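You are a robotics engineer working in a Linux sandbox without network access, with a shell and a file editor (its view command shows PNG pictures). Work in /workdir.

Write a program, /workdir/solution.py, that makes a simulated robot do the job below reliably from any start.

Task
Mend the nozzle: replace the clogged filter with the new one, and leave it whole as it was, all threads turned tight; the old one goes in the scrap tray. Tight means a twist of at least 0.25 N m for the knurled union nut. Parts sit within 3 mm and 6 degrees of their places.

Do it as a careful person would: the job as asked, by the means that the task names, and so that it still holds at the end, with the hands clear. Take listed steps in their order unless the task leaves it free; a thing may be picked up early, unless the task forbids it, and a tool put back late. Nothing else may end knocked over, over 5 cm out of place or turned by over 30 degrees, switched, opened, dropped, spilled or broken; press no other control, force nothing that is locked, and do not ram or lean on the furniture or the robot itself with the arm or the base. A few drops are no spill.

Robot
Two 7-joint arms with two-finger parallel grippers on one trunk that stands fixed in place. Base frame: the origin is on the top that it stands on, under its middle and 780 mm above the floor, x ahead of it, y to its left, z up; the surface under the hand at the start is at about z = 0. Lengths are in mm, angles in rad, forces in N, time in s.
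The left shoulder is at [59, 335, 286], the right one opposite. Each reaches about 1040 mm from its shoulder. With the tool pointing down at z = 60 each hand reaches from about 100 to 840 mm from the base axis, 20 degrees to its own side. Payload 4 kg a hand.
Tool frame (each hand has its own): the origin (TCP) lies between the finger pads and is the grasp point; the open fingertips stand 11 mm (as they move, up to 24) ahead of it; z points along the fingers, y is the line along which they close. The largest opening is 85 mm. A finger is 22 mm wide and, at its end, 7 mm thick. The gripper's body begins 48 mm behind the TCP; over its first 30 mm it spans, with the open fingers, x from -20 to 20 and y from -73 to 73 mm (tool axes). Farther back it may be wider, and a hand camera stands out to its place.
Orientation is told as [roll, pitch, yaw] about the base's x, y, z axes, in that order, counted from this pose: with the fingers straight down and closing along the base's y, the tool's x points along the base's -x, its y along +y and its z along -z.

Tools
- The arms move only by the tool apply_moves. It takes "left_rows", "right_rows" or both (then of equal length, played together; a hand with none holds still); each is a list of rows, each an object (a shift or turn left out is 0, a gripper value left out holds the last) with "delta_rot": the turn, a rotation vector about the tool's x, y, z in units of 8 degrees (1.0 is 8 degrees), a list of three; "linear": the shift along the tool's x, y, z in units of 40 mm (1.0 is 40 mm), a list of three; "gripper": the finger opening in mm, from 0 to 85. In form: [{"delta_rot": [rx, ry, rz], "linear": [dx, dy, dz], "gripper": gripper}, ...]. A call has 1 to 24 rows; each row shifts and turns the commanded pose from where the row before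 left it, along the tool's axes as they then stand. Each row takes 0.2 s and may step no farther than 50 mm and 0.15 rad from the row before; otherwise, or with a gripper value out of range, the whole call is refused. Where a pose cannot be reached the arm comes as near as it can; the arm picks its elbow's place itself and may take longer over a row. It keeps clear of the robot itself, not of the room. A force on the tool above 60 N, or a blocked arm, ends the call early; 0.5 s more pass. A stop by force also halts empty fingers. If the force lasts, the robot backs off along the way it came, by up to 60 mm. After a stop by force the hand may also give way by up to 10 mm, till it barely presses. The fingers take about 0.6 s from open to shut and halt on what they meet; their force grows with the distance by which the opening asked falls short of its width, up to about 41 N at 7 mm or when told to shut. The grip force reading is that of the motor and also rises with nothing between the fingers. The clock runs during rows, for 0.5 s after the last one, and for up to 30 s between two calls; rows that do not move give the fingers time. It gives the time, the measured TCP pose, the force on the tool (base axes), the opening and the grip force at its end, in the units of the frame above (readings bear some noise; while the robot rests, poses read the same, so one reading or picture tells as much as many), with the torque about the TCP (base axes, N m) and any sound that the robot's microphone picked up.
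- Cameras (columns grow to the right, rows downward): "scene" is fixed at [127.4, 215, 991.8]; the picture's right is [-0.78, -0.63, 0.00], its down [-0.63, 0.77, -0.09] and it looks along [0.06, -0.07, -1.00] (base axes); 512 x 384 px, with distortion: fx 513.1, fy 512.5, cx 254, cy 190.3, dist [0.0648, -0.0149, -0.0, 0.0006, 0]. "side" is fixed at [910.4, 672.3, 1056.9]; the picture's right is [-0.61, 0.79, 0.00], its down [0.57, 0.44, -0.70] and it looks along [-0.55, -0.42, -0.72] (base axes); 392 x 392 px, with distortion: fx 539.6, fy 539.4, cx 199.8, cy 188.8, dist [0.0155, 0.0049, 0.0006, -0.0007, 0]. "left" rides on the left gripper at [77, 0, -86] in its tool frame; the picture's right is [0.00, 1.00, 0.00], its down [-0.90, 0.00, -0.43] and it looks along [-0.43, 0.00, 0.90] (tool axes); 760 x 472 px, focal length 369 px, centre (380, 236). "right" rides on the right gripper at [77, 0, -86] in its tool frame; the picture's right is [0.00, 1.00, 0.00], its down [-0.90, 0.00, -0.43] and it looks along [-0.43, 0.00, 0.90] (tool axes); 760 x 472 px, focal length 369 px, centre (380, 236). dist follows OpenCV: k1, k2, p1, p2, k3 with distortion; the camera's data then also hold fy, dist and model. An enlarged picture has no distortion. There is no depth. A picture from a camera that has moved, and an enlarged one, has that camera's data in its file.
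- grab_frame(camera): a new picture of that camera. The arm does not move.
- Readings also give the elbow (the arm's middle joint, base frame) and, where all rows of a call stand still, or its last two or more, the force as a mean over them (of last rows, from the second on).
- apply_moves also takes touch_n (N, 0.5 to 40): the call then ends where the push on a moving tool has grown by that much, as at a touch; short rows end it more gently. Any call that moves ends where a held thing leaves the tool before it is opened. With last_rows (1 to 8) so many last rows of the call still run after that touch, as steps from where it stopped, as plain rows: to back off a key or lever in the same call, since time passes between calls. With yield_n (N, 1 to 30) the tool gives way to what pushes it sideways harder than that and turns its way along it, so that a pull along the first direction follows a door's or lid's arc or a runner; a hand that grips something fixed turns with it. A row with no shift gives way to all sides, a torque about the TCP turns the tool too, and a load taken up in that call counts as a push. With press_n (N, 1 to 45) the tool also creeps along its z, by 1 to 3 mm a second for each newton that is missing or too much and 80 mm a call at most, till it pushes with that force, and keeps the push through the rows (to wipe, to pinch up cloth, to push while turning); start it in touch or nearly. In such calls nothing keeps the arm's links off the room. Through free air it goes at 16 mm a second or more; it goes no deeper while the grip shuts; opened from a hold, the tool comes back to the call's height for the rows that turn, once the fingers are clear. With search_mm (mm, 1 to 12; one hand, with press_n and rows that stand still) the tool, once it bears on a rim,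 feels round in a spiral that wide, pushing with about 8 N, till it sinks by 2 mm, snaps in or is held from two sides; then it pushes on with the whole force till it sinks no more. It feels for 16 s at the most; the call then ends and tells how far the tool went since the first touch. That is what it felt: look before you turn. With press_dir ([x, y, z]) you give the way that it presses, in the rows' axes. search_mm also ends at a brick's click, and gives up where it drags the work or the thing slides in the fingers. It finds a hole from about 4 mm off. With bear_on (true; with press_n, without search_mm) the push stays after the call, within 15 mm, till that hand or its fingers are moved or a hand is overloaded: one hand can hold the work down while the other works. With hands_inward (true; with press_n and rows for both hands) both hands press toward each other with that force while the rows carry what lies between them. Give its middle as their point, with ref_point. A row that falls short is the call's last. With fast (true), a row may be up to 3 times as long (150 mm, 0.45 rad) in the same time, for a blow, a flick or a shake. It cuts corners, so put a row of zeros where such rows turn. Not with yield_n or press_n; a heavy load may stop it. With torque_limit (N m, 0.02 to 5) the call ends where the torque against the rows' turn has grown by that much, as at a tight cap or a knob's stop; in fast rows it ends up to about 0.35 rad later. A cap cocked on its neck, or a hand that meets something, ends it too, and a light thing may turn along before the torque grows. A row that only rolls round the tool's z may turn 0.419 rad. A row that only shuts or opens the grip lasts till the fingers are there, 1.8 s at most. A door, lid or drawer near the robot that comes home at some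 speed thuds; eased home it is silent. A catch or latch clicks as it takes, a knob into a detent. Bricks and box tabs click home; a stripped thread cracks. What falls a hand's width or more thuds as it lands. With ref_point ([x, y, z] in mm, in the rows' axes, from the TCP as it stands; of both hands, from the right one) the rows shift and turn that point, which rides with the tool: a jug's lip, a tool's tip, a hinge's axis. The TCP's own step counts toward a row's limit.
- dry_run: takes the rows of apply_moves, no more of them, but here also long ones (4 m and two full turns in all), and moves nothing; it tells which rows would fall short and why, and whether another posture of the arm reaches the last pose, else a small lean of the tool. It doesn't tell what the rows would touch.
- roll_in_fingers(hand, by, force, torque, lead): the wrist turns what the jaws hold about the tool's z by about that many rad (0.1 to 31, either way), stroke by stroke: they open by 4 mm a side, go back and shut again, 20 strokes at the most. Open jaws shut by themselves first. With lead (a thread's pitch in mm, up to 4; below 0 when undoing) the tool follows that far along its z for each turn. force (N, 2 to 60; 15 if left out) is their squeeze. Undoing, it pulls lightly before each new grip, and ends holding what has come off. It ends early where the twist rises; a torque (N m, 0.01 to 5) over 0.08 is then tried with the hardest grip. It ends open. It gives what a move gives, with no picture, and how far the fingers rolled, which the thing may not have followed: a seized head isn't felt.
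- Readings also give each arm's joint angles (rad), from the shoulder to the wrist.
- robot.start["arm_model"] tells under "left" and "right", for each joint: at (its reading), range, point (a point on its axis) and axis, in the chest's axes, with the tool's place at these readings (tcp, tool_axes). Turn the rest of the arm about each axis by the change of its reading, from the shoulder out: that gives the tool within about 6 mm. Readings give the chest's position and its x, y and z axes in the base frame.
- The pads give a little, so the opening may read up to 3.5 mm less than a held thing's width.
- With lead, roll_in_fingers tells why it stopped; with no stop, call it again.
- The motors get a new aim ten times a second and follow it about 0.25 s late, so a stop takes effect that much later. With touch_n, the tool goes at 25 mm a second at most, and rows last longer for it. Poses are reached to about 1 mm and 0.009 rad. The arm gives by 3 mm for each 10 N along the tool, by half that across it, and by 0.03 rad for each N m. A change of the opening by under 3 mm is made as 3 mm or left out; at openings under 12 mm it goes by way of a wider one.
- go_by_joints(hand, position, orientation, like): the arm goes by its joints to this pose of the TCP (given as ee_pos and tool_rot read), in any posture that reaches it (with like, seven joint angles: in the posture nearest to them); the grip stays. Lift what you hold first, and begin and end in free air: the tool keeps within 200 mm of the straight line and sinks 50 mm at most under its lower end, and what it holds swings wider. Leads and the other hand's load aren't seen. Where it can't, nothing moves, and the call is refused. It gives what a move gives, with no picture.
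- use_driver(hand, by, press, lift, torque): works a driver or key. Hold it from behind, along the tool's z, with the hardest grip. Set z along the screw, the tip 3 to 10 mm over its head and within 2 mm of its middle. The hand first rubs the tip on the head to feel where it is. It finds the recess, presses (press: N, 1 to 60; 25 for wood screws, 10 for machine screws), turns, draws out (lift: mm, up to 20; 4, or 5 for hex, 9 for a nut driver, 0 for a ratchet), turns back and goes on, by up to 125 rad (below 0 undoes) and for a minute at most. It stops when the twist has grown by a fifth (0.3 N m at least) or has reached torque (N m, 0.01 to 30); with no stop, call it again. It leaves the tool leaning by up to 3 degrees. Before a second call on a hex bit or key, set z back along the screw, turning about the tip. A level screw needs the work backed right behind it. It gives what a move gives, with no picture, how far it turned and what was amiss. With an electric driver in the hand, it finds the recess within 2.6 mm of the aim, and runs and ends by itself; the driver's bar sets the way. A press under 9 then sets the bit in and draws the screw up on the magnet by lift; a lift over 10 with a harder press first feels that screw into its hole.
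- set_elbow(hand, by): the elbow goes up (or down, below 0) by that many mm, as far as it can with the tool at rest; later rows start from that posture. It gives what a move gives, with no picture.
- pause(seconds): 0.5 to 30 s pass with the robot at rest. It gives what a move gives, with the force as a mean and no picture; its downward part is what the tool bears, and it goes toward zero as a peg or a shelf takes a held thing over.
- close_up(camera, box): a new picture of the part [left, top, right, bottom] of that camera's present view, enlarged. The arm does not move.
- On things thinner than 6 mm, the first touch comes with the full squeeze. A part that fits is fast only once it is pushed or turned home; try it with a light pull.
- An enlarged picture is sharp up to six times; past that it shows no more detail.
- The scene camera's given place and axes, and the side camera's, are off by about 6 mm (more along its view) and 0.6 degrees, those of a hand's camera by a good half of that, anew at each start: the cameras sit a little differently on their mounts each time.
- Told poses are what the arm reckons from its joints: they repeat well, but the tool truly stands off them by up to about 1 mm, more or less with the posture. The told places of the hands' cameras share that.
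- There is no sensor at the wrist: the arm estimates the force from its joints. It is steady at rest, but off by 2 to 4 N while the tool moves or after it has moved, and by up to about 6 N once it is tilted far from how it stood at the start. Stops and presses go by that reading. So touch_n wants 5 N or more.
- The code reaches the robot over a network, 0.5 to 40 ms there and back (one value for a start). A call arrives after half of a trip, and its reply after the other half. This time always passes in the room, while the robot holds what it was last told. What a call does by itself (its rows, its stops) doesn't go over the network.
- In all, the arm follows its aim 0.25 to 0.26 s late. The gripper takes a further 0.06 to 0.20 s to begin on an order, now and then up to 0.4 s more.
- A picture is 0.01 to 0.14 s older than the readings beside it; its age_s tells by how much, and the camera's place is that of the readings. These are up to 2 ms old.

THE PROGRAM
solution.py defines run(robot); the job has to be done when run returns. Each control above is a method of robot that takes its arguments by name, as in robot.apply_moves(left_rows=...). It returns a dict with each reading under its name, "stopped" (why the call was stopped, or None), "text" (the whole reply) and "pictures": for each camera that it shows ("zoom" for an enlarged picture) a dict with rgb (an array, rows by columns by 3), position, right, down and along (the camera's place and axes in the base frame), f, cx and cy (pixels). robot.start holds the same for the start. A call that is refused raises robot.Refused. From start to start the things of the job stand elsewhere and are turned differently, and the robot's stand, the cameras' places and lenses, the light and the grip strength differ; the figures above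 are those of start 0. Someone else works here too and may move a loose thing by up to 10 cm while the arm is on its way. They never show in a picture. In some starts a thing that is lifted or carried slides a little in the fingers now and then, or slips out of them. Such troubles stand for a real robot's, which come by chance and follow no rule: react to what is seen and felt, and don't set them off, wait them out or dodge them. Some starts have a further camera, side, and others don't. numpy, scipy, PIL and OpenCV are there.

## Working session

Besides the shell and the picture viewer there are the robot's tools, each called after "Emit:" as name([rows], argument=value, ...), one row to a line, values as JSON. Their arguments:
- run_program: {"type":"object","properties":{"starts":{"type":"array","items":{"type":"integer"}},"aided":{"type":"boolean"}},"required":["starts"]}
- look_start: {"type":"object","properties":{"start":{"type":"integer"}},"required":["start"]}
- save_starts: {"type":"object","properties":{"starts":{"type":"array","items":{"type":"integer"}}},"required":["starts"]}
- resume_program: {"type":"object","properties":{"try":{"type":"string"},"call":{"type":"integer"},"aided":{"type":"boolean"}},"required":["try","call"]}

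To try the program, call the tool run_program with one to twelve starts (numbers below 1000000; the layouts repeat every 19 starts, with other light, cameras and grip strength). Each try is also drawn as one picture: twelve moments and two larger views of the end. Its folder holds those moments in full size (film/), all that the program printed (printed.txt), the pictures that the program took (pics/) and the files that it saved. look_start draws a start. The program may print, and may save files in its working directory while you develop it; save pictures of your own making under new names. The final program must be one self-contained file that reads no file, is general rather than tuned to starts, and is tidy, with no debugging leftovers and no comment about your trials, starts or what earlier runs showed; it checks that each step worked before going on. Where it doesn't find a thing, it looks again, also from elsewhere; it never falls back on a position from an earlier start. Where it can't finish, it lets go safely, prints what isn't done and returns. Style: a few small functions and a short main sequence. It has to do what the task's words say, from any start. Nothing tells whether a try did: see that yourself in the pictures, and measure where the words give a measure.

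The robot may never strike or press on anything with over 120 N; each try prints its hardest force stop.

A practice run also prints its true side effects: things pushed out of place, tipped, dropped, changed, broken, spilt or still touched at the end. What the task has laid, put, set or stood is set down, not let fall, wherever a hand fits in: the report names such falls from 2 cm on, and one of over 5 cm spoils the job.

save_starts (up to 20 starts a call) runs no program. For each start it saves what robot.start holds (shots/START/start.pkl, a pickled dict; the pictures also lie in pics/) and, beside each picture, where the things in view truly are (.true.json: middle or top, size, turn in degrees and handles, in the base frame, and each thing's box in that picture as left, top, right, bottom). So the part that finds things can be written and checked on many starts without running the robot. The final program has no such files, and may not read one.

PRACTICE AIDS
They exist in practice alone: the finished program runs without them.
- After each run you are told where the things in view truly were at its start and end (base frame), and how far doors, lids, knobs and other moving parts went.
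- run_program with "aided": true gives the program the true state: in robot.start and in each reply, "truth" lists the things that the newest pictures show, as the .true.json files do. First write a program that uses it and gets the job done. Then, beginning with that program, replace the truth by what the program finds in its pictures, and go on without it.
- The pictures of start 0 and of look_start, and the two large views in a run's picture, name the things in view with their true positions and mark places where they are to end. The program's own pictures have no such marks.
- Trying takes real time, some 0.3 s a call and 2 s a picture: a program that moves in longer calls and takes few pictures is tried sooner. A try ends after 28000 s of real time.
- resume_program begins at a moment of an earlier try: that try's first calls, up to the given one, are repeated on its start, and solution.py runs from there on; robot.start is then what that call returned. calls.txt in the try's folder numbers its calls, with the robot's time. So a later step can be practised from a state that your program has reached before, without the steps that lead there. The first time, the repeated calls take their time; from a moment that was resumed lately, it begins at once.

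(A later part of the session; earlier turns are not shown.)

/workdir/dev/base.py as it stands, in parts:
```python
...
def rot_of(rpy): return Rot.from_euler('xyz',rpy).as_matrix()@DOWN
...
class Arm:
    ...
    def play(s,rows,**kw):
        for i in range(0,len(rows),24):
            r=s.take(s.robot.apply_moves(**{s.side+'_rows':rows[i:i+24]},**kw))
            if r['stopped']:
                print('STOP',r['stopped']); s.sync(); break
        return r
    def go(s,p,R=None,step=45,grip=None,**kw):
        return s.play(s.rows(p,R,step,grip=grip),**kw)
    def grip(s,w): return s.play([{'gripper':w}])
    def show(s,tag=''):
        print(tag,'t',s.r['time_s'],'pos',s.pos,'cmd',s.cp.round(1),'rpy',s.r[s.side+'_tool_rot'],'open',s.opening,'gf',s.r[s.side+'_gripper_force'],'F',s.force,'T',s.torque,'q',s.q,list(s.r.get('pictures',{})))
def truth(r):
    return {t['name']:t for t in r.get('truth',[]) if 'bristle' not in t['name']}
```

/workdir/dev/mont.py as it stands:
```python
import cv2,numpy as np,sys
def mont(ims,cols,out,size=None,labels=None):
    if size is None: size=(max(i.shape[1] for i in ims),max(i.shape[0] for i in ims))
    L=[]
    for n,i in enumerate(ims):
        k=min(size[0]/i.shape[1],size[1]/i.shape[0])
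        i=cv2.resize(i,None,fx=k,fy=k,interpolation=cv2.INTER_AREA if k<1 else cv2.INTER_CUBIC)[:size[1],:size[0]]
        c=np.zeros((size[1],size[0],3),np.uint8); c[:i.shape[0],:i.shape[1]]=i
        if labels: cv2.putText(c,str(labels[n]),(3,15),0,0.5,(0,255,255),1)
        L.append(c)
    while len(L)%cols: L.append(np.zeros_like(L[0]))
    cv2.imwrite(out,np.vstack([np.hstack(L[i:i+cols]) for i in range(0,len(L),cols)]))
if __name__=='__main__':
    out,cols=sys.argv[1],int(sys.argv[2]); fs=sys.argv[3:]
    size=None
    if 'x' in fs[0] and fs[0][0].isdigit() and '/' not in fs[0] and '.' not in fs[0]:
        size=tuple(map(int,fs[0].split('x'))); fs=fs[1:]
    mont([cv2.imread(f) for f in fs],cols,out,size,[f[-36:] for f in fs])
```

View /tmp/a.png

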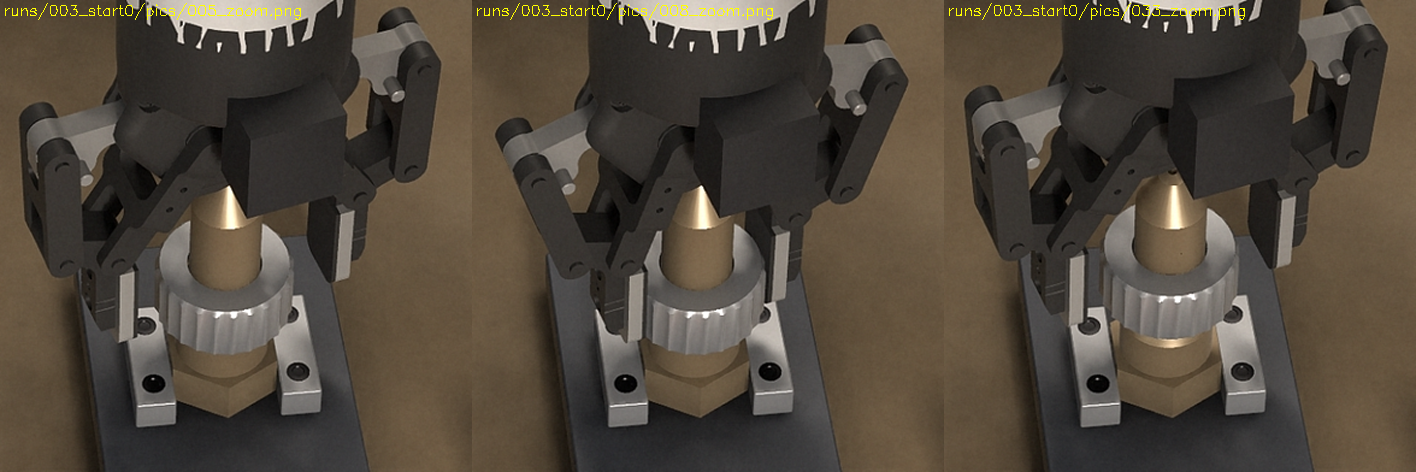

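```bash
cd /workdir; cat >> dev/base.py <<'E'
_log=open('log.txt','w')
def print(*a): _log.write(' '.join(map(str,a))+'\n'); _log.flush()
def tr(r,tag='',only=('filter','nozzle','nut')):
    print('   TRUE',tag,'; '.join(f"{k} {t['centre']} yaw {t.get('yaw')} tilt {t.get('tilt')} z {t.get('foot_top_z')}" for k,t in truth(r).items() if any(w in k for w in only)))
def extra(r): print('   TEXT',[l for l in r['text'].split('\n') if not l.startswith(('left_','right_','chest','time_s'))])
E
cat > dev/e3.py <<'E'
def spin(a,ang,pitch=2.0,step=0.4,**kw):
    n=int(np.ceil(abs(ang)/step))
    rows=[{'delta_rot':[0,0,np.degrees(ang)/n/8],'linear':[0,0,pitch*ang/2/np.pi/n/40]} for _ in range(n)]
    a.cp=a.cp+a.cR[:,2]*pitch*ang/2/np.pi; a.cR=a.cR@Rot.from_rotvec([0,0,ang]).as_matrix()
    return a.play(rows,**kw)
def run(robot):
    T=truth(robot.start)
    a=Arm(robot,'right')
    n=np.array(T['knurled union nut']['centre']); f=np.array(T['new filter']['centre'])
    Y=lambda y: rot_of([0,0,y])
    a.go([n[0],n[1],150],Y(0.0),grip=60); a.show()
    a.go([n[0],n[1],78],Y(0.0)); a.show()
    for sg in (1,-1):
        r=robot.dry_run(right_rows=[{'delta_rot':[0,0,sg*15/8]}]*24); print(r)
    spin(a,4.3,0); a.show('wind')
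    for i in range(6):
        a.grip(0); a.show('grip')
        cp,cR=a.cp,a.cR
        try: spin(a,-5.4)
        except robot.Refused as e:
            print(e); a.cp,a.cR=cp,cR; spin(a,-5.4,0); a.show('pre'); a.go(a.cp+[0,0,5.4/np.pi])
        a.show('spin'); extra(a.r)
        if i>=3:
            a.go(a.cp+[0,0,3]); a.show('pull'); 
            tr(robot.grab_frame(camera='right'),only=('nut','tip','holder'))
            a.go(a.cp-[0,0,3]); a.show('back')
        a.grip(56); a.show('open')
        if i in (0,4,5): tr(robot.grab_frame(camera='right'),only=('nut','tip','holder'))
        if i<5: spin(a,5.4,0); a.show('back')
    robot.close_up(camera='side',box=[190,180,256,246])
E
cat dev/base.py dev/e3.py > solution.py
```

```text
(no output)
```

Emit:
run_program(starts=[0], aided=true)

```text
start 0: the program ran to its end; ended at 81 s after 41 calls; force stops 0; side effects: none; picture: runs/004_start0/film.png
truly, at the start (base frame, mm): nozzle holder middle [198.0, 192.0, 32.0], turned -137.0 degrees; new filter middle [218.0, 335.0, 27.0], turned -78.0 degrees; nozzle tip middle [198.0, 192.0, 93.0], turned -137.0 degrees; knurled union nut middle [198.0, 192.0, 65.0], turned -137.0 degrees; scrap tray top [355.0, 282.0, 4.0], turned -149.0 degrees; first left bristle tips middle [483.0, -31.0, 148.0], slid to -0.0 (shut 0.0, open 28.0); first near bristle tips middle [464.0, -56.0, 147.0], slid to -0.0 (shut 0.0, open 28.0); second left bristle tips middle [517.0, -35.0, 148.0], slid to -0.0 (shut 0.0, open 28.0); second near bristle tips middle [464.0, -88.0, 147.0], slid to -0.0 (shut 0.0, open 28.0); first left bristle tuft middle [483.0, -31.0, 116.0], turned to 0.0 degrees (shut 0.0, open 50.0); first near bristle tuft middle [464.0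, -56.0, 115.0], turned to 0.0 degrees (shut 0.0, open 50.0); far nipper jaw middle [517.0, -82.0, 171.0], turned to 7.0 degrees (shut 0.0, open 7.0); second left bristle tuft middle [517.0, -35.0, 116.0], turned to 0.0 degrees (shut 0.0, open 50.0); second near bristle tuft middle [464.0, -88.0, 115.0], turned to -0.0 degrees (shut 0.0, open 50.0); first far bristle tips middle [546.0, -50.0, 148.0], slid to -0.0 (shut 0.0, open 28.0); second far bristle tips middle [552.0, -81.0, 148.0], slid to -0.0 (shut 0.0, open 28.0)
truly, at the end (base frame, mm): nozzle holder middle [198.0, 192.0, 32.0], turned -136.0 degrees; new filter middle [218.0, 335.0, 27.0], turned -78.0 degrees; nozzle tip middle [198.0, 192.0, 93.0], turned -137.0 degrees; knurled union nut middle [198.0, 191.0, 73.0], turned -84.0 degrees; scrap tray top [355.0, 282.0, 4.0], turned -149.0 degrees; filter stand middle [218.0, 335.0, 7.0], turned -78.0 degrees; orange tray middle [355.0, 282.0, 14.0], turned -149.0 degrees; raw component middle [468.0, 187.0, 7.0], turned -83.0 degrees; raw component middle [468.0, 135.0, 7.0], turned -89.0 degrees; batch card middle [235.0, -85.0, 0.0], turned -87.0 degrees; reject bin middle [360.0, 590.0, 30.0], turned -90.0 degrees; parts scale tare button middle [514.0, 495.0, 19.0], slid to -0.0 (shut 0.0, open 2.0); raw component middle [468.0, 83.0, 7.0], turned -83.0 degrees; good bin middle [360.0, 460.0, 30.0], turned -88.0 degrees; parts tray middle [500.0, 135.0, 6.0], turned -90.0 degrees; parts scale middle [600.0, 550.0, 9.0], turned -90.0 degrees
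truly, parts that move: first left bristle tips slides from 0 (shut) to 28 (open) mm: -0 at the start, -0 to -0 on the way, -0 at the end; first near bristle tips slides from 0 (shut) to 28 (open) mm: -0 at the start, -0 to -0 on the way, -0 at the end; second left bristle tips slides from 0 (shut) to 28 (open) mm: -0 at the start, -0 to -0 on the way, -0 at the end; second near bristle tips slides from 0 (shut) to 28 (open) mm: -0 at the start, -0 to -0 on the way, -0 at the end; first left bristle tuft turns from 0 (shut) to 50 (open) degrees: 0 at the start, 0 to 0 on the way, 0 at the end; first near bristle tuft turns from 0 (shut) to 50 (open) degrees: 0 at the start, 0 to 0 on the way, 0 at the end; far nipper jaw turns from 0 (shut) to 7 (open) degrees: 7 at the start, 7 to 7 on the way, 7 at the end; second left bristle tuft turns from 0 (shut) to 50 (open) degrees: 0 at the start, 0 to 0 on the way, 0 at the end
```

```bash
cd /workdir; cat runs/004_start0/log.txt | cut -c1-1500
```

```text
 t 1.8 pos [198.  192.1 149.5] cmd [198. 192. 150.] rpy [-0.002, -0.004, -0.002] open 60.5 gf 0.0 F [ 0.2 -1.5  1. ] T [ 0.29 -0.02  0.04] q [ 1.307  0.684 -0.009  1.396  0.012  1.063  1.82 ] []
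 t 2.7 pos [197.8 191.6  77.4] cmd [198. 192.  78.] rpy [0.0, -0.002, 0.0] open 60.5 gf 0.0 F [ 0.5 -1.9  0.8] T [ 0.29  0.05 -0.04] q [ 1.307  0.778 -0.005  1.475  0.005  0.888  1.826] []
{'stopped': None, 'text': "right hand would fall short: row 22, 23, 24 (row 22: the arm would meet the robot's body; short by 0.0 mm and 0.279 rad; another posture of the arm reaches the last pose)", 'right hand would fall short': "row 22, 23, 24 (row 22: the arm would meet the robot's body; short by 0.0 mm and 0.279 rad; another posture of the arm reaches the last pose)", 'truth': [{'name': 'nozzle holder', 'centre': [198.0, 192.0, 32.0], 'size': [120.0, 90.0, 64.0], 'yaw': -137.0, 'tilt': 0, 'foot_top_z': [0.0, 64.0]}, {'name': 'new filter', 'centre': [218.0, 335.0, 27.0], 'size': [16.0, 16.0, 46.0], 'yaw': -78.0, 'tilt': 0, 'foot_top_z': [4.0, 50.0]}, {'name': 'nozzle tip', 'centre': [198.0, 192.0, 93.0], 'size': [31.0, 31.0, 57.0], 'yaw': -137.0, 'tilt': 0, 'foot_top_z': [64.0, 121.0]}, {'name': 'knurled union nut', 'centre': [198.0, 192.0, 65.0], 'size': [46.0, 46.0, 22.0], 'yaw': -137.0, 'tilt': 0, 'foot_top_z': [54.0, 76.0]}, {'name': 'scrap tray', 'top': [355.0, 282.0, 4.0], 'size': [100.0, 70.0], 'yaw': -149.0}, {'name': 'filter stand', 'centre': [218.0, 335.0, 7.0], 'size': [60.0, 50.0, 14.0], 'yaw': -78.0, 'tilt': 0, 'foot_top_z': [0.0, 14.0]}, {'name': 'orange tray', 'centre': [355.0, 282.0, 14.0], 'size': [110.0, 80.0, 28.0], 'yaw': -149.0, 'tilt': 0, 'foot_top_z': [0.0, 28.0]}, {'name': 'raw component', 'centre': [468.0, 187.0, 7.0], 'size': [24.0, 26.0, 6.0], 'yaw': -83.0, 'tilt': 0, 'foot_top_z': [4.0, 11.0]}, {'name': 'raw component', 'centre': [468.0, 135.0,
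{'stopped': None, 'text': 'right hand would fall short: row 9, 10, 11, 12, 13, 14, 15, 16, 17, 18, 19, 20 (row 9: joint 7 at its end (1 is at the shoulder); short by 0.0 mm and 0.244 rad; another posture of the arm reaches the last pose)', 'right hand would fall short': 'row 9, 10, 11, 12, 13, 14, 15, 16, 17, 18, 19, 20 (row 9: joint 7 at its end (1 is at the shoulder); short by 0.0 mm and 0.244 rad; another posture of the arm reaches the last pose)', 'truth': [{'name': 'nozzle holder', 'centre': [198.0, 192.0, 32.0], 'size': [120.0, 90.0, 64.0], 'yaw': -137.0, 'tilt': 0, 'foot_top_z': [0.0, 64.0]}, {'name': 'new filter', 'centre': [218.0, 335.0, 27.0], 'size': [16.0, 16.0, 46.0], 'yaw': -78.0, 'tilt': 0, 'foot_top_z': [4.0, 50.0]}, {'name': 'nozzle tip', 'centre': [198.0, 192.0, 93.0], 'size': [31.0, 31.0, 57.0], 'yaw': -137.0, 'tilt': 0, 'foot_top_z': [64.0, 121.0]}, {'name': 'knurled union nut', 'centre': [198.0, 192.0, 65.0], 'size': [46.0, 46.0, 22.0], 'yaw': -137.0, 'tilt': 0, 'foot_top_z': [54.0, 76.0]}, {'name': 'scrap tray', 'top': [355.0, 282.0, 4.0], 'size': [100.0, 70.0], 'yaw': -149.0}, {'name': 'filter stand', 'centre': [218.0, 335.0, 7.0], 'size': [60.0, 50.0, 14.0], 'yaw': -78.0, 'tilt': 0, 'foot_top_z': [0.0, 14.0]}, {'name': 'orange tray', 'centre': [355.0, 282.0, 14.0], 'size': [110.0, 80.0, 28.0], 'yaw': -149.0, 'tilt': 0, 'foot_top_z': [0.0, 28.0]}, {'name': 'raw component', 'centre': [468.0, 187.0, 7.0], 'size': [24.0, 26.0, 6.0], 'yaw': -83.0, 'tilt': 0
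wind t 7.2 pos [197.6 191.6  77.4] cmd [198. 192.  78.] rpy [0.0, 0.004, 1.983] open 60.5 gf 0.2 F [-0.1 -1.   0.1] T [ 0.04 -0.04 -0.03] q [ 1.801  0.939  0.92   1.496 -0.794  1.112 -1.876] []
grip t 8.8 pos [197.7 191.7  77.3] cmd [198. 192.  78.] rpy [-0.002, 0.004, 1.988] open 45.1 gf 40.3 F [-1.  -1.9  2.3] T [ 0.08 -0.32  0.12] q [ 1.801  0.939  0.92   1.494 -0.794  1.112 -1.873] []
spin t 13.7 pos [197.7 191.7  78.7] cmd [198.  192.   79.7] rpy [0.002, 0.0, 1.105] open 44.4 gf 37.4 F [-3.4 -0.3 -2.9] T [-0.26 -0.68  0.16] q [ 0.754  1.145 -1.218  1.447  1.086  1.306  2.187] []
   TEXT ["right joints allow a turn about the tool's z of: [6.283, -0.873]"]
open t 14.6 pos [197.9 191.7  78.8] cmd [198.  192.   79.7] rpy [0.002, -0.001, 1.098] open 55.9 gf 0.0 F [ 0.4 -0.6  0.2] T [ 0.13 -0.06  0.06] q [ 0.754  1.143 -1.215  1.449  1.084  1.302  2.182] []
   TRUE  nozzle holder [198.0, 192.0, 32.0] yaw -136.0 tilt 0 z [0.0, 64.0]; nozzle tip [198.0, 192.0, 93.0] yaw -136.0 tilt 0 z [64.0, 121.0]; knurled union nut [198.0, 192.0, 66.0] yaw 168.0 tilt 0 z [55.0, 77.0]
back t 19.8 pos [197.5 192.   79. ] cmd [198.  192.   79.7] rpy [-0.002, 0.002, 1.985] open 55.9 gf 0.1 F [ 0.7 -0.7 -0.4] T [ 0.16 -0.07 -0.02] q [ 1.751  0.892  0.805  1.492 -0.696  1.058 -1.941] []
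grip t 21.4 pos [197.7 192.1  79. ] cmd [198.  192.   79.7] rpy [0.0, 0.002, 1.985] open 45.6 gf 40.3 F [ 0.6 -0.6 -0.4] T [ 0.05  0.27 -0.03] q [ 1.749  0.894  0.803  1.491 -0.695  1.059 -1.943] []
spin t 26.3 pos [197.9 191.9  80.7] cmd [198.  192.   81.4] rpy [0.0, 0.0, 1.099] open 45.6 gf 40.3 F [-0.8 -1.9  0.5] T [ 0.28 -0.1   0.06] q [ 0.768  1.108 -1.161  1.445  1.035  1.269  2.21 ] []
   TEXT ["right joints allow a turn about the tool's z of: [6.283, -0.873]"]
open t 27.2 pos [197.9 192.   80.8] cmd [198.  192.   81.4] rpy [0.0, 0.0, 1.103] open 55.9 gf 0.0 F [ 0.5 -1.7  0.3] T [0.34 0.01 0.  ] q [ 0.768  1.108 -1.161  1.445  1.035  1.267  2.211] []
back t 32.1 pos [197.6 192.   80.5] cmd [198.  192.   81.4] rpy [-0.003, -0.002, 1.977] open 55.9 gf 0.0 F [ 1.4 -0.4  0.4] T [0.06 0.14 0.13] q [ 1.815  0.942  0.949  1.499 -0.817  1.124 -1.866] []
grip t 33.7 pos [197.8 192.   80.2] cmd [198.  192.   81.4] rpy [-0.003, -0.002, 1.983] open 46.1 gf 39.8 F [ 1.4 -0.6  0.6] T [0.11 0.21 0.06] q [ 1.813  0.942  0.946  1.499 -0.815  1.124 -1.862] []
spin t 38.6 pos [197.9 192.   81.8] cmd [198.  192.   83.2] rpy [0.0, 0.0, 1.105] open 46.1 gf 40.7 F [-1.6 -1.6 -2.4] T [ 0.   -0.51  0.09] q [ 0.78   1.08  -1.115  1.445  0.995  1.239  2.238] []
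   TEXT ["right joints allow a turn about the tool's z of: [6.283, -0.873]"]
open t 39.5 pos [198.  192.   81.9] cmd [198.  192.   83.2] rpy [0.0, 0.0, 1.098] open 56.4 gf 0.0 F [-0.1 -1.9 -0.5] T [ 0.21 -0.05  0.12] q [ 0.78   1.079 -1.114  1.445  0.991  1.236  2.232] []
back t 44.5 pos [197.8 192.1  81.6] cmd [198.  192.   83.2] rpy [-0.002, 0.0, 1.983] open 56.4 gf 0.1 F [ 0.  -0.9  1.2] T [ 0.15 -0.07 -0.02] q [ 1.812  0.941  0.946  1.496 -0.812  1.127 -1.864] []
grip t 46.1 pos [197.9 191.8  81.9] cmd [198.  192.   83.2] rpy [-0.002, -0.002, 1.981] open 44.9 gf 40.7 F [-1.2 -1.1  0.7] T [ 0.09 -0.08  0.04] q [ 1.812  0.939  0.946  1.497 -0.81   1.127 -1.866] []
spin t 51.0 pos [197.7 191.5  83.6] cmd [198.  192.   84.9] rpy [0.0, -0.002, 1.105] open 44.4 gf 40.3 F [ 1.3 -3.3 -0.9] T [0.43 0.09 0.01] q [ 0.77   1.094 -1.148  1.447  1.021  1.258  2.222] []
   TEXT ["right joints allow a turn about the tool's z of: [6.283, -0.873]"]
pull t 51.7 pos [197.7 191.5  83.5] cmd [198.  192.   87.9] rpy [0.0, -0.002, 1.101] open 44.4 gf 40.0 F [ 0.6 -1.3 -3.9] T [0.52 0.4  0.03] q [ 0.771  1.094 -1.147  1.447  1.019  1.258  2.218] []
   TRUE  nozzle holder [198.0, 192.0, 32.0] yaw -136.0 tilt 0 z [0.0, 64.0]; nozzle tip [198.0, 192.0, 93.0] yaw -136.0 tilt 0 z [64.0, 121.0]; knurled union nut [198.0, 192.0, 72.0] yaw 17.0 tilt 0 z [61.0, 83.0]
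back t 52.5 pos [197.7 191.5  83.5] cmd [198.  192.   84.9] rpy [0.0, -0.002, 1.101] open 44.4 gf 40.0 F [ 2.5 -0.6 -4.1] T [ 0.1   0.32 -0.11] q [ 0.771  1.093 -1.145  1.447  1.018  1.257  2.218] []
open t 53.8 pos [197.8 191.7  83.7] cmd [198.  192.   84.9] rpy [0.0, -0.002, 1.1] open 55.9 gf 0.1 F [ 0.  -0.5 -0.2] T [ 0.1  -0.02 -0.12] q [ 0.771  1.093 -1.145  1.447  1.018  1.257  2.218] []
back t 58.8 pos [197.3 192.1  83. ] cmd [198.  192.   84.9] rpy [0.0, -0.002, 1.979] open 55.9 gf 0.0 F [ 0.4 -0.2 -1.5] T [ 0.17 -0.02  0.06] q [ 1.763  0.894  0.829  1.492 -0.716  1.073 -1.934] []
grip t 60.4 pos [198.  192.   83.2] cmd [198.  192.   84.9] rpy [0.0, -0.002, 1.986] open 45.6 gf 40.3 F [ 0.  -0.7  0.2] T [0.2  0.06 0.1 ] q [ 1.759  0.892  0.826  1.492 -0.712  1.072 -1.927] []
spin t 65.3 pos [197.9 191.7  84.2] cmd [198.  192.   86.6] rpy [0.002, 0.003, 1.105] open 45.6 gf 40.3 F [ 0.1 -1.3 -0.7] T [ 0.3  -0.05 -0.01] q [ 0.794  1.049 -1.061  1.442  0.939  1.208  2.271] []
   TEXT ["right joints allow a turn about the tool's z of: [6.283, -0.873]"]
pull t 66.1 pos [197.9 191.4  86.7] cmd [198.  192.   89.6] rpy [0.002, 0.004, 1.101] open 45.6 gf 41.0 F [-0.7 -0.6 -2. ] T [ 0.14 -0.06  0.04] q [ 0.794  1.044 -1.061  1.44   0.934  1.211  2.269] []
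   TRUE  nozzle holder [198.0, 192.0, 32.0] yaw -136.0 tilt 0 z [0.0, 64.0]; nozzle tip [198.0, 192.0, 93.0] yaw -136.0 tilt 0 z [64.0, 121.0]; knurled union nut [198.0, 191.0, 75.0] yaw -34.0 tilt 0 z [64.0, 86.0]
back t 66.8 pos [197.9 191.6  84.1] cmd [198.  192.   86.6] rpy [0.002, 0.003, 1.099] open 45.6 gf 40.3 F [-0.4 -1.2  0.3] T [ 0.31 -0.16  0.27] q [ 0.796  1.047 -1.058  1.442  0.935  1.206  2.267] []
open t 67.7 pos [197.9 191.6  84.3] cmd [198.  192.   86.6] rpy [0.002, 0.003, 1.099] open 55.9 gf 0.1 F [-0.5 -1.5  1.9] T [ 0.3  -0.16  0.27] q [ 0.796  1.047 -1.058  1.442  0.935  1.206  2.267] []
   TRUE  nozzle holder [198.0, 192.0, 32.0] yaw -136.0 tilt 0 z [0.0, 64.0]; nozzle tip [198.0, 192.0, 93.0] yaw -136.0 tilt 0 z [64.0, 121.0]; knurled union nut [198.0, 191.0, 73.0] yaw -34.0 tilt 0 z [62.0, 84.0]
back t 72.7 pos [197.5 192.5  84.9] cmd [198.  192.   86.6] rpy [0.0, -0.003, 1.983] open 55.9 gf 0.1 F [ 0.7 -1.4 -1.1] T [0.23 0.17 0.09] q [ 1.801  0.925  0.92   1.491 -0.785  1.121 -1.883] []
grip t 74.1 pos [197.8 191.9  84.1] cmd [198.  192.   86.6] rpy [0.002, -0.002, 1.983] open 46.1 gf 40.7 F [ 1.1 -1.7 -0.2] T [0.24 0.3  0.07] q [ 1.798  0.925  0.916  1.491 -0.784  1.121 -1.881] []
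spin t 79.0 pos [197.9 191.7  86.1] cmd [198.  192.   88.3] rpy [-0.002, 0.002, 1.103] open 46.1 gf 40.9 F [-1.4 -1.5 -2. ] T [ 0.24 -0.25 -0.1 ] q [ 0.749  1.154 -1.253  1.438  1.101  1.342  2.18 ] []
   TEXT ["right joints allow a turn about the tool's z of: [6.283, -0.873]"]
pull t 79.7 pos [198.3 191.6  88.1] cmd [198.  192.   91.3] rpy [-0.003, 0.002, 1.1] open 46.1 gf 40.7 F [ 0.5 -1.2 -2.5] T [ 0.11 -0.07  0.06] q [ 0.75   1.148 -1.251  1.436  1.098  1.344  2.18 ] []
   TRUE  nozzle holder [198.0, 192.0, 32.0] yaw -136.0 tilt 0 z [0.0, 64.0]; nozzle tip [198.0, 192.0, 93.0] yaw -137.0 tilt 0 z [64.0, 121.0]; knurled union nut [198.0, 192.0, 77.0] yaw -84.0 tilt 1 z [65.0, 88.0]
back t 80.4 pos [198.1 191.6  85.2] cmd [198.  192.   88.3] rpy [-0.003, 0.002, 1.1] open 46.1 gf 40.2 F [ 0.  -1.6 -0.9] T [ 0.22 -0.12  0.  ] q [ 0.752  1.152 -1.248  1.438  1.1    1.34   2.178] []
open t 81.3 pos [198.  191.7  86.6] cmd [198.  192.   88.3] rpy [-0.003, 0.002, 1.1] open 56.4 gf 0.1 F [-0.5 -1.  -0.2] T [ 0.12 -0.21 -0.04] q [ 0.752  1.15  -1.25   1.438  1.098  1.34   2.178] []
   TRUE  nozzle holder [198.0, 192.0, 32.0] yaw -136.0 tilt 0 z [0.0, 64.0]; nozzle tip [198.0, 192.0, 93.0] yaw -137.0 tilt 0 z [64.0, 121.0]; knurled union nut [198.0, 191.0, 73.0] yaw -84.0 tilt 0 z [62.0, 84.0]
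```

```bash
cd /workdir; cat > dev/e4.py <<'E'
def proj(c,P):
    d=np.array(P,float)-c['position']; z=d@c['along']
    return np.array([c['cx']+c['f']*(d@c['right'])/z,c['cy']+c['f']*(d@c['down'])/z]),z
CAM={}
def zoom(robot,a,P,half,cam=None):
    if cam: c=CAM[cam]
    else:
        c=dict(position=a.pos+a.R@[77,0,-86],right=a.R[:,1],down=a.R@[-.903,0,-.43],along=a.R@[-.43,0,.903],f=368.8,cx=380,cy=236)
    u,z=proj(c,P); h=half*c['f']/z
    return robot.close_up(camera=cam or a.side,box=[int(u[0]-h),int(u[1]-h),int(u[0]+h),int(u[1]+h)])
def run(robot):
    a=Arm(robot,'right')
    r=robot.grab_frame(camera='side'); CAM['side']=r['pictures']['side']
    n=np.array([198.,192,0]); Z=np.array([0,0,1.])
    Y=lambda y: rot_of([0,0,y])
    a.go(n+109*Z,Y(2.0),grip=50); a.show()
    a.grip(0); a.show('grip')
    a.go(n+175*Z,step=10); a.show('lift')
    tr(zoom(robot,a,n+90*Z,70,'side'))
    tr(robot.grab_frame(camera='right'))
    p=np.array([260.,60,0])
    a.go(p+175*Z,step=25); a.go(p+70*Z,step=25); a.show('over')
    tr(zoom(robot,a,n+60*Z,65,'side'))
    for z in (56,50,47,45,44,43):
        a.go(p+z*Z,touch_n=8); a.show('down')
    tr(zoom(robot,a,p+30*Z,65,'side'))
    a.grip(50); a.go(p+100*Z); a.show()
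    tr(zoom(robot,a,p+30*Z,45))
    a.go(p+150*Z,grip=85); a.go(n+130*Z); a.show()
    tr(zoom(robot,a,n+70*Z,40))
    for i in range(5): a.play([{}]); a.show('still')
    for i in range(3): a.grip(60); a.grip(85); a.show('gr')
    R=Y(2.0)@Rot.from_rotvec([0,-0.7,0]).as_matrix()
    a.go(n+70*Z-R[:,2]*60,R); a.show('tilt')
    tr(zoom(robot,a,n+60*Z,50))
    a.go(n+200*Z,Y(2.0))
    tr(robot.grab_frame(camera='right'))
E
cat dev/base.py dev/e4.py > solution.py
```

```text
(no output)
```

Emit:
resume_program(try="runs/004_start0", call=39, aided=true)

```text
start 0: the program ran to its end; ended at 113 s after 37 calls; force stops 0; side effects: none; picture: runs/005_start0/film.png
truly, at the start (base frame, mm): nozzle holder middle [198.0, 192.0, 32.0], turned -137.0 degrees; new filter middle [218.0, 335.0, 27.0], turned -78.0 degrees; nozzle tip middle [198.0, 192.0, 93.0], turned -137.0 degrees; knurled union nut middle [198.0, 192.0, 65.0], turned -137.0 degrees; scrap tray top [355.0, 282.0, 4.0], turned -149.0 degrees; first left bristle tips middle [483.0, -31.0, 148.0], slid to -0.0 (shut 0.0, open 28.0); first near bristle tips middle [464.0, -56.0, 147.0], slid to -0.0 (shut 0.0, open 28.0); second left bristle tips middle [517.0, -35.0, 148.0], slid to -0.0 (shut 0.0, open 28.0); second near bristle tips middle [464.0, -88.0, 147.0], slid to -0.0 (shut 0.0, open 28.0); first left bristle tuft middle [483.0, -31.0, 116.0], turned to 0.0 degrees (shut 0.0, open 50.0); first near bristle tuft middle [464.0, -56.0, 115.0], turned to 0.0 degrees (shut 0.0, open 50.0); far nipper jaw middle [517.0, -82.0, 171.0], turned to 7.0 degrees (shut 0.0, open 7.0); second left bristle tuft middle [517.0, -35.0, 116.0], turned to 0.0 degrees (shut 0.0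, open 50.0); second near bristle tuft middle [464.0, -88.0, 115.0], turned to -0.0 degrees (shut 0.0, open 50.0); first far bristle tips middle [546.0, -50.0, 148.0], slid to -0.0 (shut 0.0, open 28.0); second far bristle tips middle [552.0, -81.0, 148.0], slid to -0.0 (shut 0.0, open 28.0)
truly, at the end (base frame, mm): nozzle holder middle [198.0, 192.0, 32.0], turned -136.0 degrees; new filter middle [218.0, 335.0, 27.0], turned -78.0 degrees; nozzle tip middle [198.0, 192.0, 93.0], turned -139.0 degrees; knurled union nut middle [198.0, 192.0, 73.0], turned -83.0 degrees; scrap tray top [355.0, 282.0, 4.0], turned -149.0 degrees; filter stand middle [218.0, 335.0, 7.0], turned -78.0 degrees; orange tray middle [355.0, 282.0, 14.0], turned -149.0 degrees; reject bin middle [360.0, 590.0, 30.0], turned -90.0 degrees; parts scale tare button middle [514.0, 495.0, 19.0], slid to -0.0 (shut 0.0, open 2.0); good bin middle [360.0, 460.0, 30.0], turned -88.0 degrees; parts scale middle [600.0, 550.0, 9.0], turned -90.0 degrees; raw component middle [468.0, 187.0, 7.0], turned -83.0 degrees; raw component middle [468.0, 135.0, 7.0], turned -89.0 degrees; batch card middle [235.0, -85.0, 0.0], turned -87.0 degrees; raw component middle [468.0, 83.0, 7.0], turned -83.0 degrees; bench power switch middle [633.0, 385.0, 60.0], turned to 90.0 degrees (shut 0.0, open 90.0)
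truly, parts that move: first left bristle tips slides from 0 (shut) to 28 (open) mm: -0 at the start, -0 to -0 on the way, -0 at the end; first near bristle tips slides from 0 (shut) to 28 (open) mm: -0 at the start, -0 to -0 on the way, -0 at the end; second left bristle tips slides from 0 (shut) to 28 (open) mm: -0 at the start, -0 to -0 on the way, -0 at the end; second near bristle tips slides from 0 (shut) to 28 (open) mm: -0 at the start, -0 to -0 on the way, -0 at the end; first left bristle tuft turns from 0 (shut) to 50 (open) degrees: 0 at the start, 0 to 0 on the way, 0 at the end; first near bristle tuft turns from 0 (shut) to 50 (open) degrees: 0 at the start, 0 to 0 on the way, 0 at the end; far nipper jaw turns from 0 (shut) to 7 (open) degrees: 7 at the start, 7 to 7 on the way, 7 at the end; second left bristle tuft turns from 0 (shut) to 50 (open) degrees: 0 at the start, 0 to 0 on the way, 0 at the end
```

```bash
cd /workdir; d=$(ls -d runs/* | tail -1); echo $d; cat $d/log.txt | sed 's/ q \[.*//' | cut -c1-700; python3 dev/mont.py /tmp/a.png 3 640x472 $(ls $d/pics/*.png | grep -v 000_)
```

```text
runs/005_start0
 t 83.4 pos [198.1 191.3 108.5] cmd [198. 192. 109.] rpy [0.004, -0.004, 2.002] open 50.4 gf 0.1 F [-0.6 -1.7  1. ] T [ 0.38 -0.21 -0.08]
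grip t 84.5 pos [198.2 191.3 108.4] cmd [198. 192. 109.] rpy [0.004, -0.004, 2.002] open 23.5 gf 40.9 F [-0.5 -1.7  1.1] T [ 0.34 -0.16 -0.14]
STOP stopped in row 6 (right hand): the held thing left the tool; the commanded pose is now the measured one
lift t 86.0 pos [197.6 191.3 159. ] cmd [197.6 191.3 159. ] rpy [0.004, -0.005, 2.002] open 0.0 gf 32.9 F [-0.4 -1.   0.1] T [ 0.11 -0.31 -0.03]
   TRUE  nozzle holder [198.0, 192.0, 32.0] yaw -136.0 tilt 0 z [0.0, 64.0]; new filter [218.0, 335.0, 27.0] yaw -78.0 tilt 0 z [4.0, 50.0]; nozzle tip [198.0, 192.0, 93.0] yaw -139.0 tilt 0 z [64.0, 121.0]; knurled union nut [198.0, 192.0, 73.0] yaw -83.0 tilt 0 z [62.0, 84.0]; filter stand [218.0, 335.0, 7.0] yaw -78.0 tilt 0 z [0.0, 14.0]
   TRUE  nozzle holder [198.0, 192.0, 32.0] yaw -136.0 tilt 0 z [0.0, 64.0]; new filter [218.0, 335.0, 27.0] yaw -78.0 tilt 0 z [4.0, 50.0]; nozzle tip [198.0, 192.0, 93.0] yaw -139.0 tilt 0 z [64.0, 121.0]; knurled union nut [198.0, 192.0, 73.0] yaw -83.0 tilt 0 z [62.0, 84.0]; filter stand [218.0, 335.0, 7.0] yaw -78.0 tilt 0 z [0.0, 14.0]
over t 89.3 pos [259.5  60.4  69.7] cmd [260.  60.  70.] rpy [0.005, -0.004, 2.002] open 0.0 gf 32.6 F [ 0.  -2.8  2. ] T [ 0.32 -0.13  0.11]
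   TRUE  nozzle holder [198.0, 192.0, 32.0] yaw -136.0 tilt 0 z [0.0, 64.0]; new filter [218.0, 335.0, 27.0] yaw -78.0 tilt 0 z [4.0, 50.0]; nozzle tip [198.0, 192.0, 93.0] yaw -139.0 tilt 0 z [64.0, 121.0]; knurled union nut [198.0, 192.0, 73.0] yaw -83.0 tilt 0 z [62.0, 84.0]
down t 90.5 pos [260.3  60.1  55.7] cmd [260.  60.  56.] rpy [0.005, -0.004, 2.002] open 0.0 gf 33.2 F [-0.7 -2.4  0.2] T [ 0.4  -0.15  0.1 ]
down t 91.2 pos [259.8  59.9  49.4] cmd [260.  60.  50.] rpy [0.005, -0.004, 2.002] open 0.0 gf 32.9 F [1.  0.6 1.8] T [-0.02  0.05  0.04]
down t 92.0 pos [260.4  60.5  47.2] cmd [260.  60.  47.] rpy [0.005, -0.004, 2.002] open 0.0 gf 33.4 F [-0.7 -1.8  0.8] T [ 0.35 -0.16  0.21]
down t 92.7 pos [260.1  60.1  44.8] cmd [260.  60.  45.] rpy [0.005, -0.004, 2.002] open 0.0 gf 32.9 F [-1.  -2.1  1.3] T [ 0.4  -0.37  0.  ]
down t 93.4 pos [260.2  60.   43.8] cmd [260.  60.  44.] rpy [0.005, -0.004, 2.002] open 0.0 gf 33.0 F [-0.3 -2.   2.1] T [ 0.36 -0.2  -0.02]
down t 94.1 pos [260.   60.2  42.7] cmd [260.  60.  43.] rpy [0.005, -0.004, 2.002] open 0.0 gf 32.6 F [-1.  -1.6  1.8] T [ 0.29 -0.17  0.09]
   TRUE  nozzle holder [198.0, 192.0, 32.0] yaw -136.0 tilt 0 z [0.0, 64.0]; new filter [218.0, 335.0, 27.0] yaw -78.0 tilt 0 z [4.0, 50.0]; nozzle tip [198.0, 192.0, 93.0] yaw -139.0 tilt 0 z [64.0, 121.0]; knurled union nut [198.0, 192.0, 73.0] yaw -83.0 tilt 0 z [62.0, 84.0]
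 t 96.2 pos [260.1  59.8 100.7] cmd [260.  60. 100.] rpy [0.003, -0.005, 2.002] open 50.4 gf 0.0 F [ 0.5 -1.  -2.1] T [ 0.21 -0.05 -0.01]
   TRUE  nozzle holder [198.0, 192.0, 32.0] yaw -136.0 tilt 0 z [0.0, 64.0]; new filter [218.0, 335.0, 27.0] yaw -78.0 tilt 0 z [4.0, 50.0]; nozzle tip [198.0, 192.0, 93.0] yaw -139.0 tilt 0 z [64.0, 121.0]; knurled union nut [198.0, 192.0, 73.0] yaw -83.0 tilt 0 z [62.0, 84.0]
 t 99.2 pos [199.3 191.7 130.7] cmd [198. 192. 130.] rpy [0.003, -0.005, 2.002] open 85.2 gf 0.0 F [-0.3 -2.3 -0.3] T [ 0.27 -0.22  0.04]
   TRUE  nozzle holder [198.0, 192.0, 32.0] yaw -136.0 tilt 0 z [0.0, 64.0]; new filter [218.0, 335.0, 27.0] yaw -78.0 tilt 0 z [4.0, 50.0]; nozzle tip [198.0, 192.0, 93.0] yaw -139.0 tilt 0 z [64.0, 121.0]; knurled union nut [198.0, 192.0, 73.0] yaw -83.0 tilt 0 z [62.0, 84.0]; filter stand [218.0, 335.0, 7.0] yaw -78.0 tilt 0 z [0.0, 14.0]
still t 100.0 pos [199.1 191.7 130.5] cmd [198. 192. 130.] rpy [0.003, -0.005, 2.002] open 85.2 gf 0.0 F [-0.4 -2.3 -0.3] T [ 0.27 -0.22  0.04]
still t 100.7 pos [199.1 191.7 130.5] cmd [198. 192. 130.] rpy [0.003, -0.005, 2.002] open 85.2 gf 0.0 F [-0.6 -2.3 -0.3] T [ 0.27 -0.26  0.04]
still t 101.5 pos [199.1 191.7 130.5] cmd [198. 192. 130.] rpy [0.003, -0.005, 2.002] open 85.2 gf 0.1 F [-0.2 -2.2 -0.4] T [ 0.26 -0.2   0.04]
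still t 102.3 pos [199.1 191.7 130.5] cmd [198. 192. 130.] rpy [0.003, -0.005, 2.002] open 85.2 gf 0.1 F [-0.4 -2.3 -0.2] T [ 0.27 -0.23  0.04]
still t 103.0 pos [199.1 191.7 130.5] cmd [198. 192. 130.] rpy [0.003, -0.005, 2.002] open 85.2 gf 0.0 F [-0.2 -2.2 -0.2] T [ 0.27 -0.2   0.04]
gr t 105.0 pos [199.1 191.7 130.4] cmd [198. 192. 130.] rpy [0.003, -0.005, 2.002] open 85.2 gf 0.1 F [-0.4 -2.2 -0.3] T [ 0.27 -0.22  0.04]
gr t 107.3 pos [199.1 191.7 130.3] cmd [198. 192. 130.] rpy [0.003, -0.005, 2.002] open 85.2 gf 0.1 F [-0.3 -2.3 -0.4] T [ 0.28 -0.21  0.04]
gr t 109.3 pos [199.1 191.7 130.2] cmd [198. 192. 130.] rpy [0.003, -0.005, 2.002] open 85.2 gf 0.1 F [-0.5 -2.  -0.1] T [ 0.24 -0.24  0.04]
tilt t 111.6 pos [214.6 157.1 115.8] cmd [214.1 156.9 115.9] rpy [-0.002, -0.698, 2.004] open 85.2 gf 0.0 F [ 1.8 -2.2  1.1] T [0.18 0.16 0.15]
   TRUE  nozzle holder [198.0, 192.0, 32.0] yaw -136.0 tilt 0 z [0.0, 64.0]; new filter [218.0, 335.0, 27.0] yaw -78.0 tilt 0 z [4.0, 50.0]; nozzle tip [198.0, 192.0, 93.0] yaw -139.0 tilt 0 z [64.0, 121.0]; knurled union nut [198.0, 192.0, 73.0] yaw -83.0 tilt 0 z [62.0, 84.0]; filter stand [218.0, 335.0, 7.0] yaw -78.0 tilt 0 z [0.0, 14.0]
   TRUE  nozzle holder [198.0, 192.0, 32.0] yaw -136.0 tilt 0 z [0.0, 64.0]; new filter [218.0, 335.0, 27.0] yaw -78.0 tilt 0 z [4.0, 50.0]; nozzle tip [198.0, 192.0, 93.0] yaw -139.0 tilt 0 z [64.0, 121.0]; knurled union nut [198.0, 192.0, 73.0] yaw -83.0 tilt 0 z [62.0, 84.0]; filter stand [218.0, 335.0, 7.0] yaw -78.0 tilt 0 z [0.0, 14.0]
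```

View /tmp/a.png

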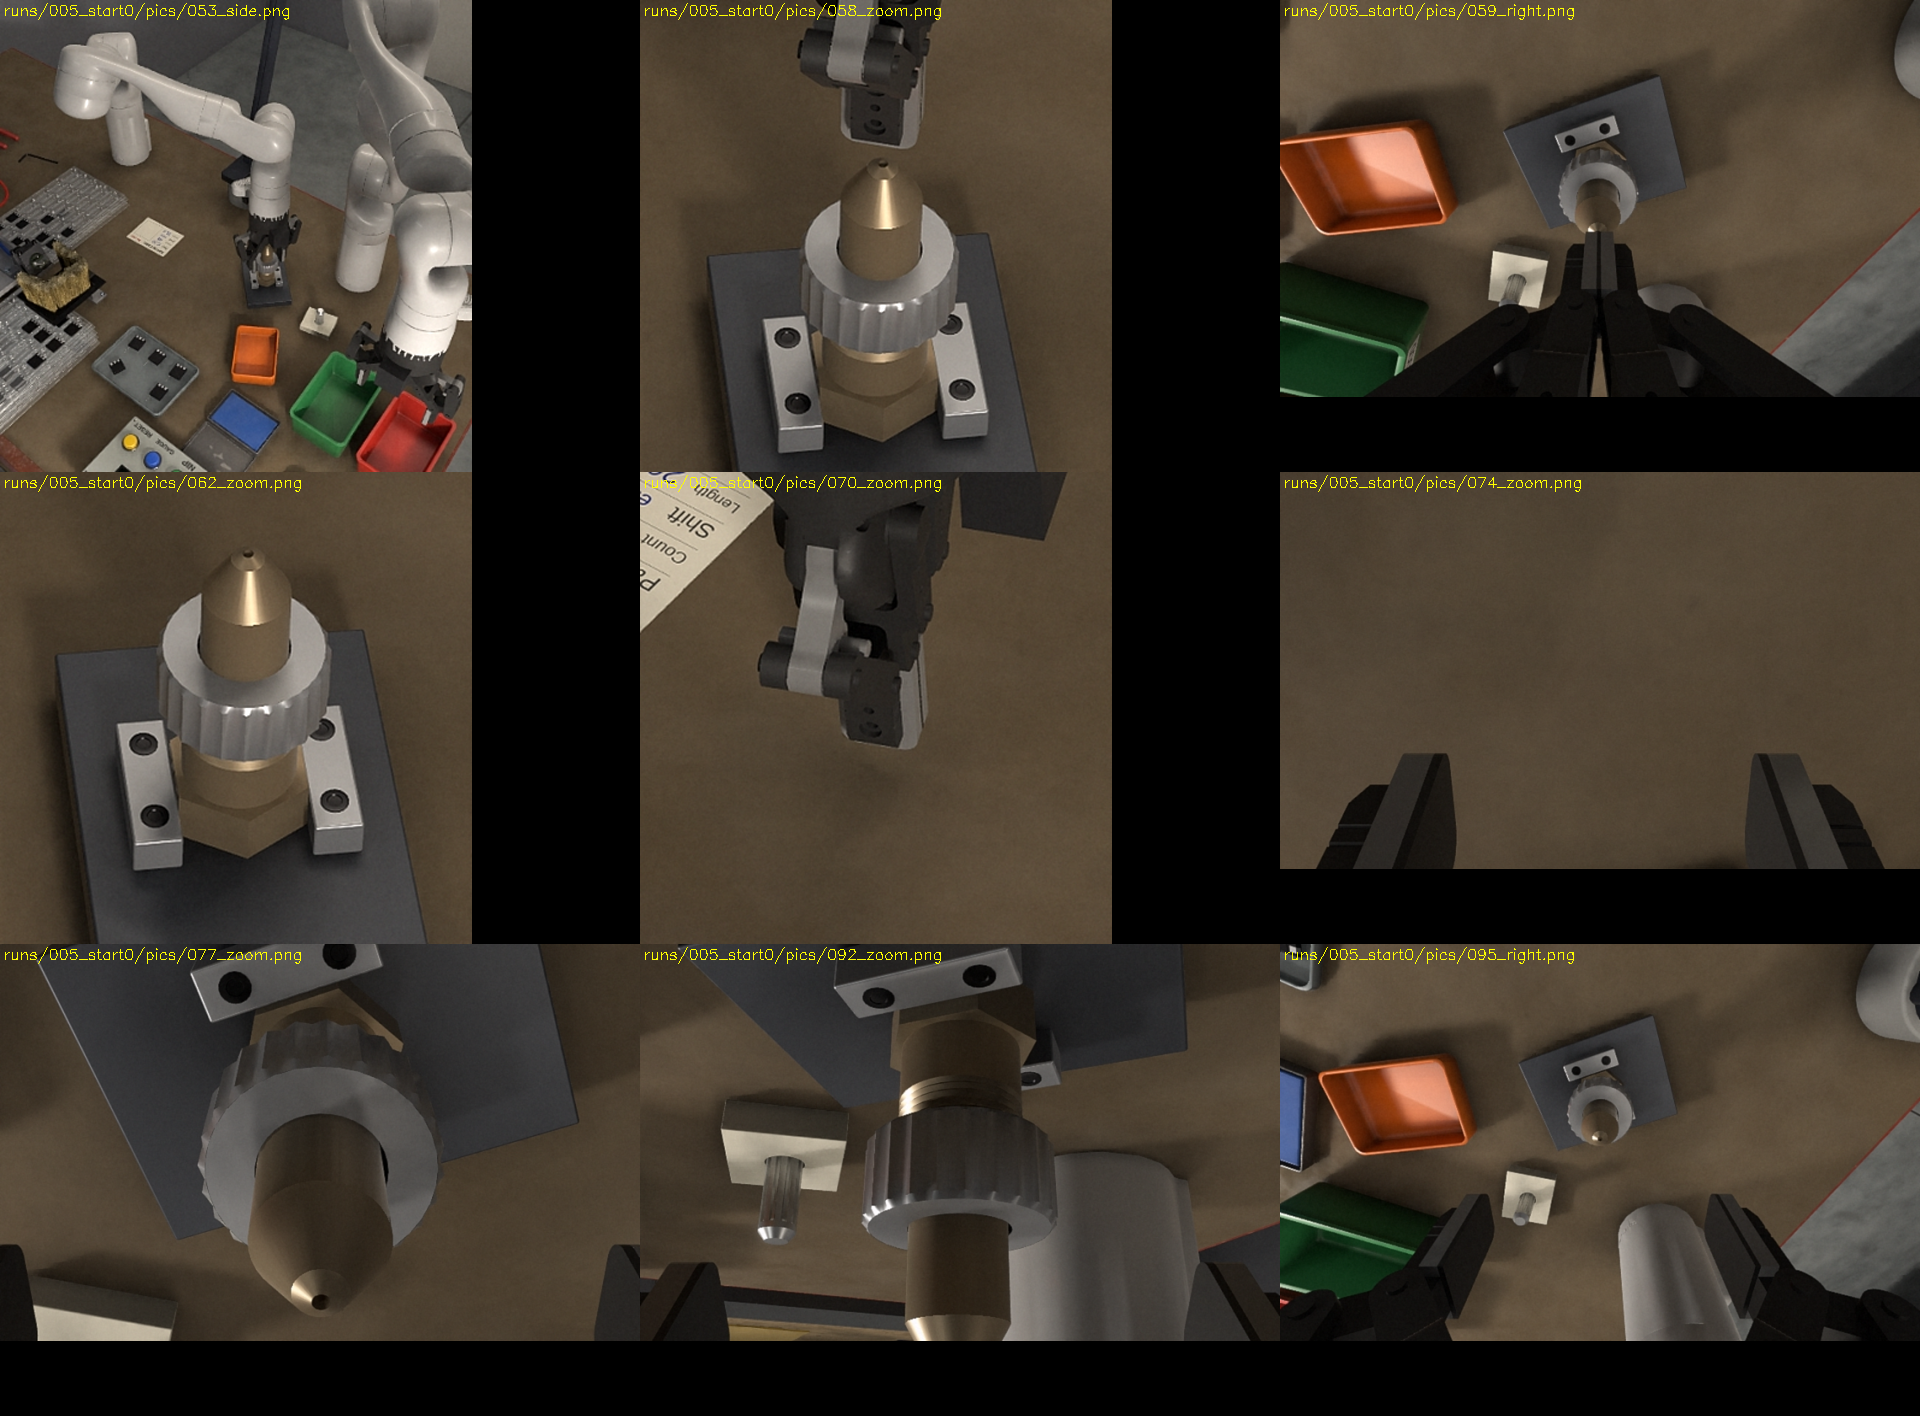

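```bash
cd /workdir; sed -n '1,10p' dev/e4.py >> dev/base.py; cat > dev/e5.py <<'E'
def run(robot):
    a=Arm(robot,'right')
    r=robot.grab_frame(camera='side'); CAM['side']=r['pictures']['side']
    n=np.array([198.,192,0]); Z=np.array([0,0,1.])
    Y=lambda y: rot_of([0,0,y])
    a.go(n+109*Z,Y(2.0),grip=50); a.show()
    a.grip(0); a.show('grip')
    for z in range(112,140,3):
        a.go(n+z*Z); a.show('lift'); tr(a.r,only=('nut','tip','holder')); extra(a.r)
        if a.opening<5: break
    tr(zoom(robot,a,n+90*Z,70,'side'))
E
cat dev/base.py dev/e5.py > solution.py
```

```text
(no output)
```

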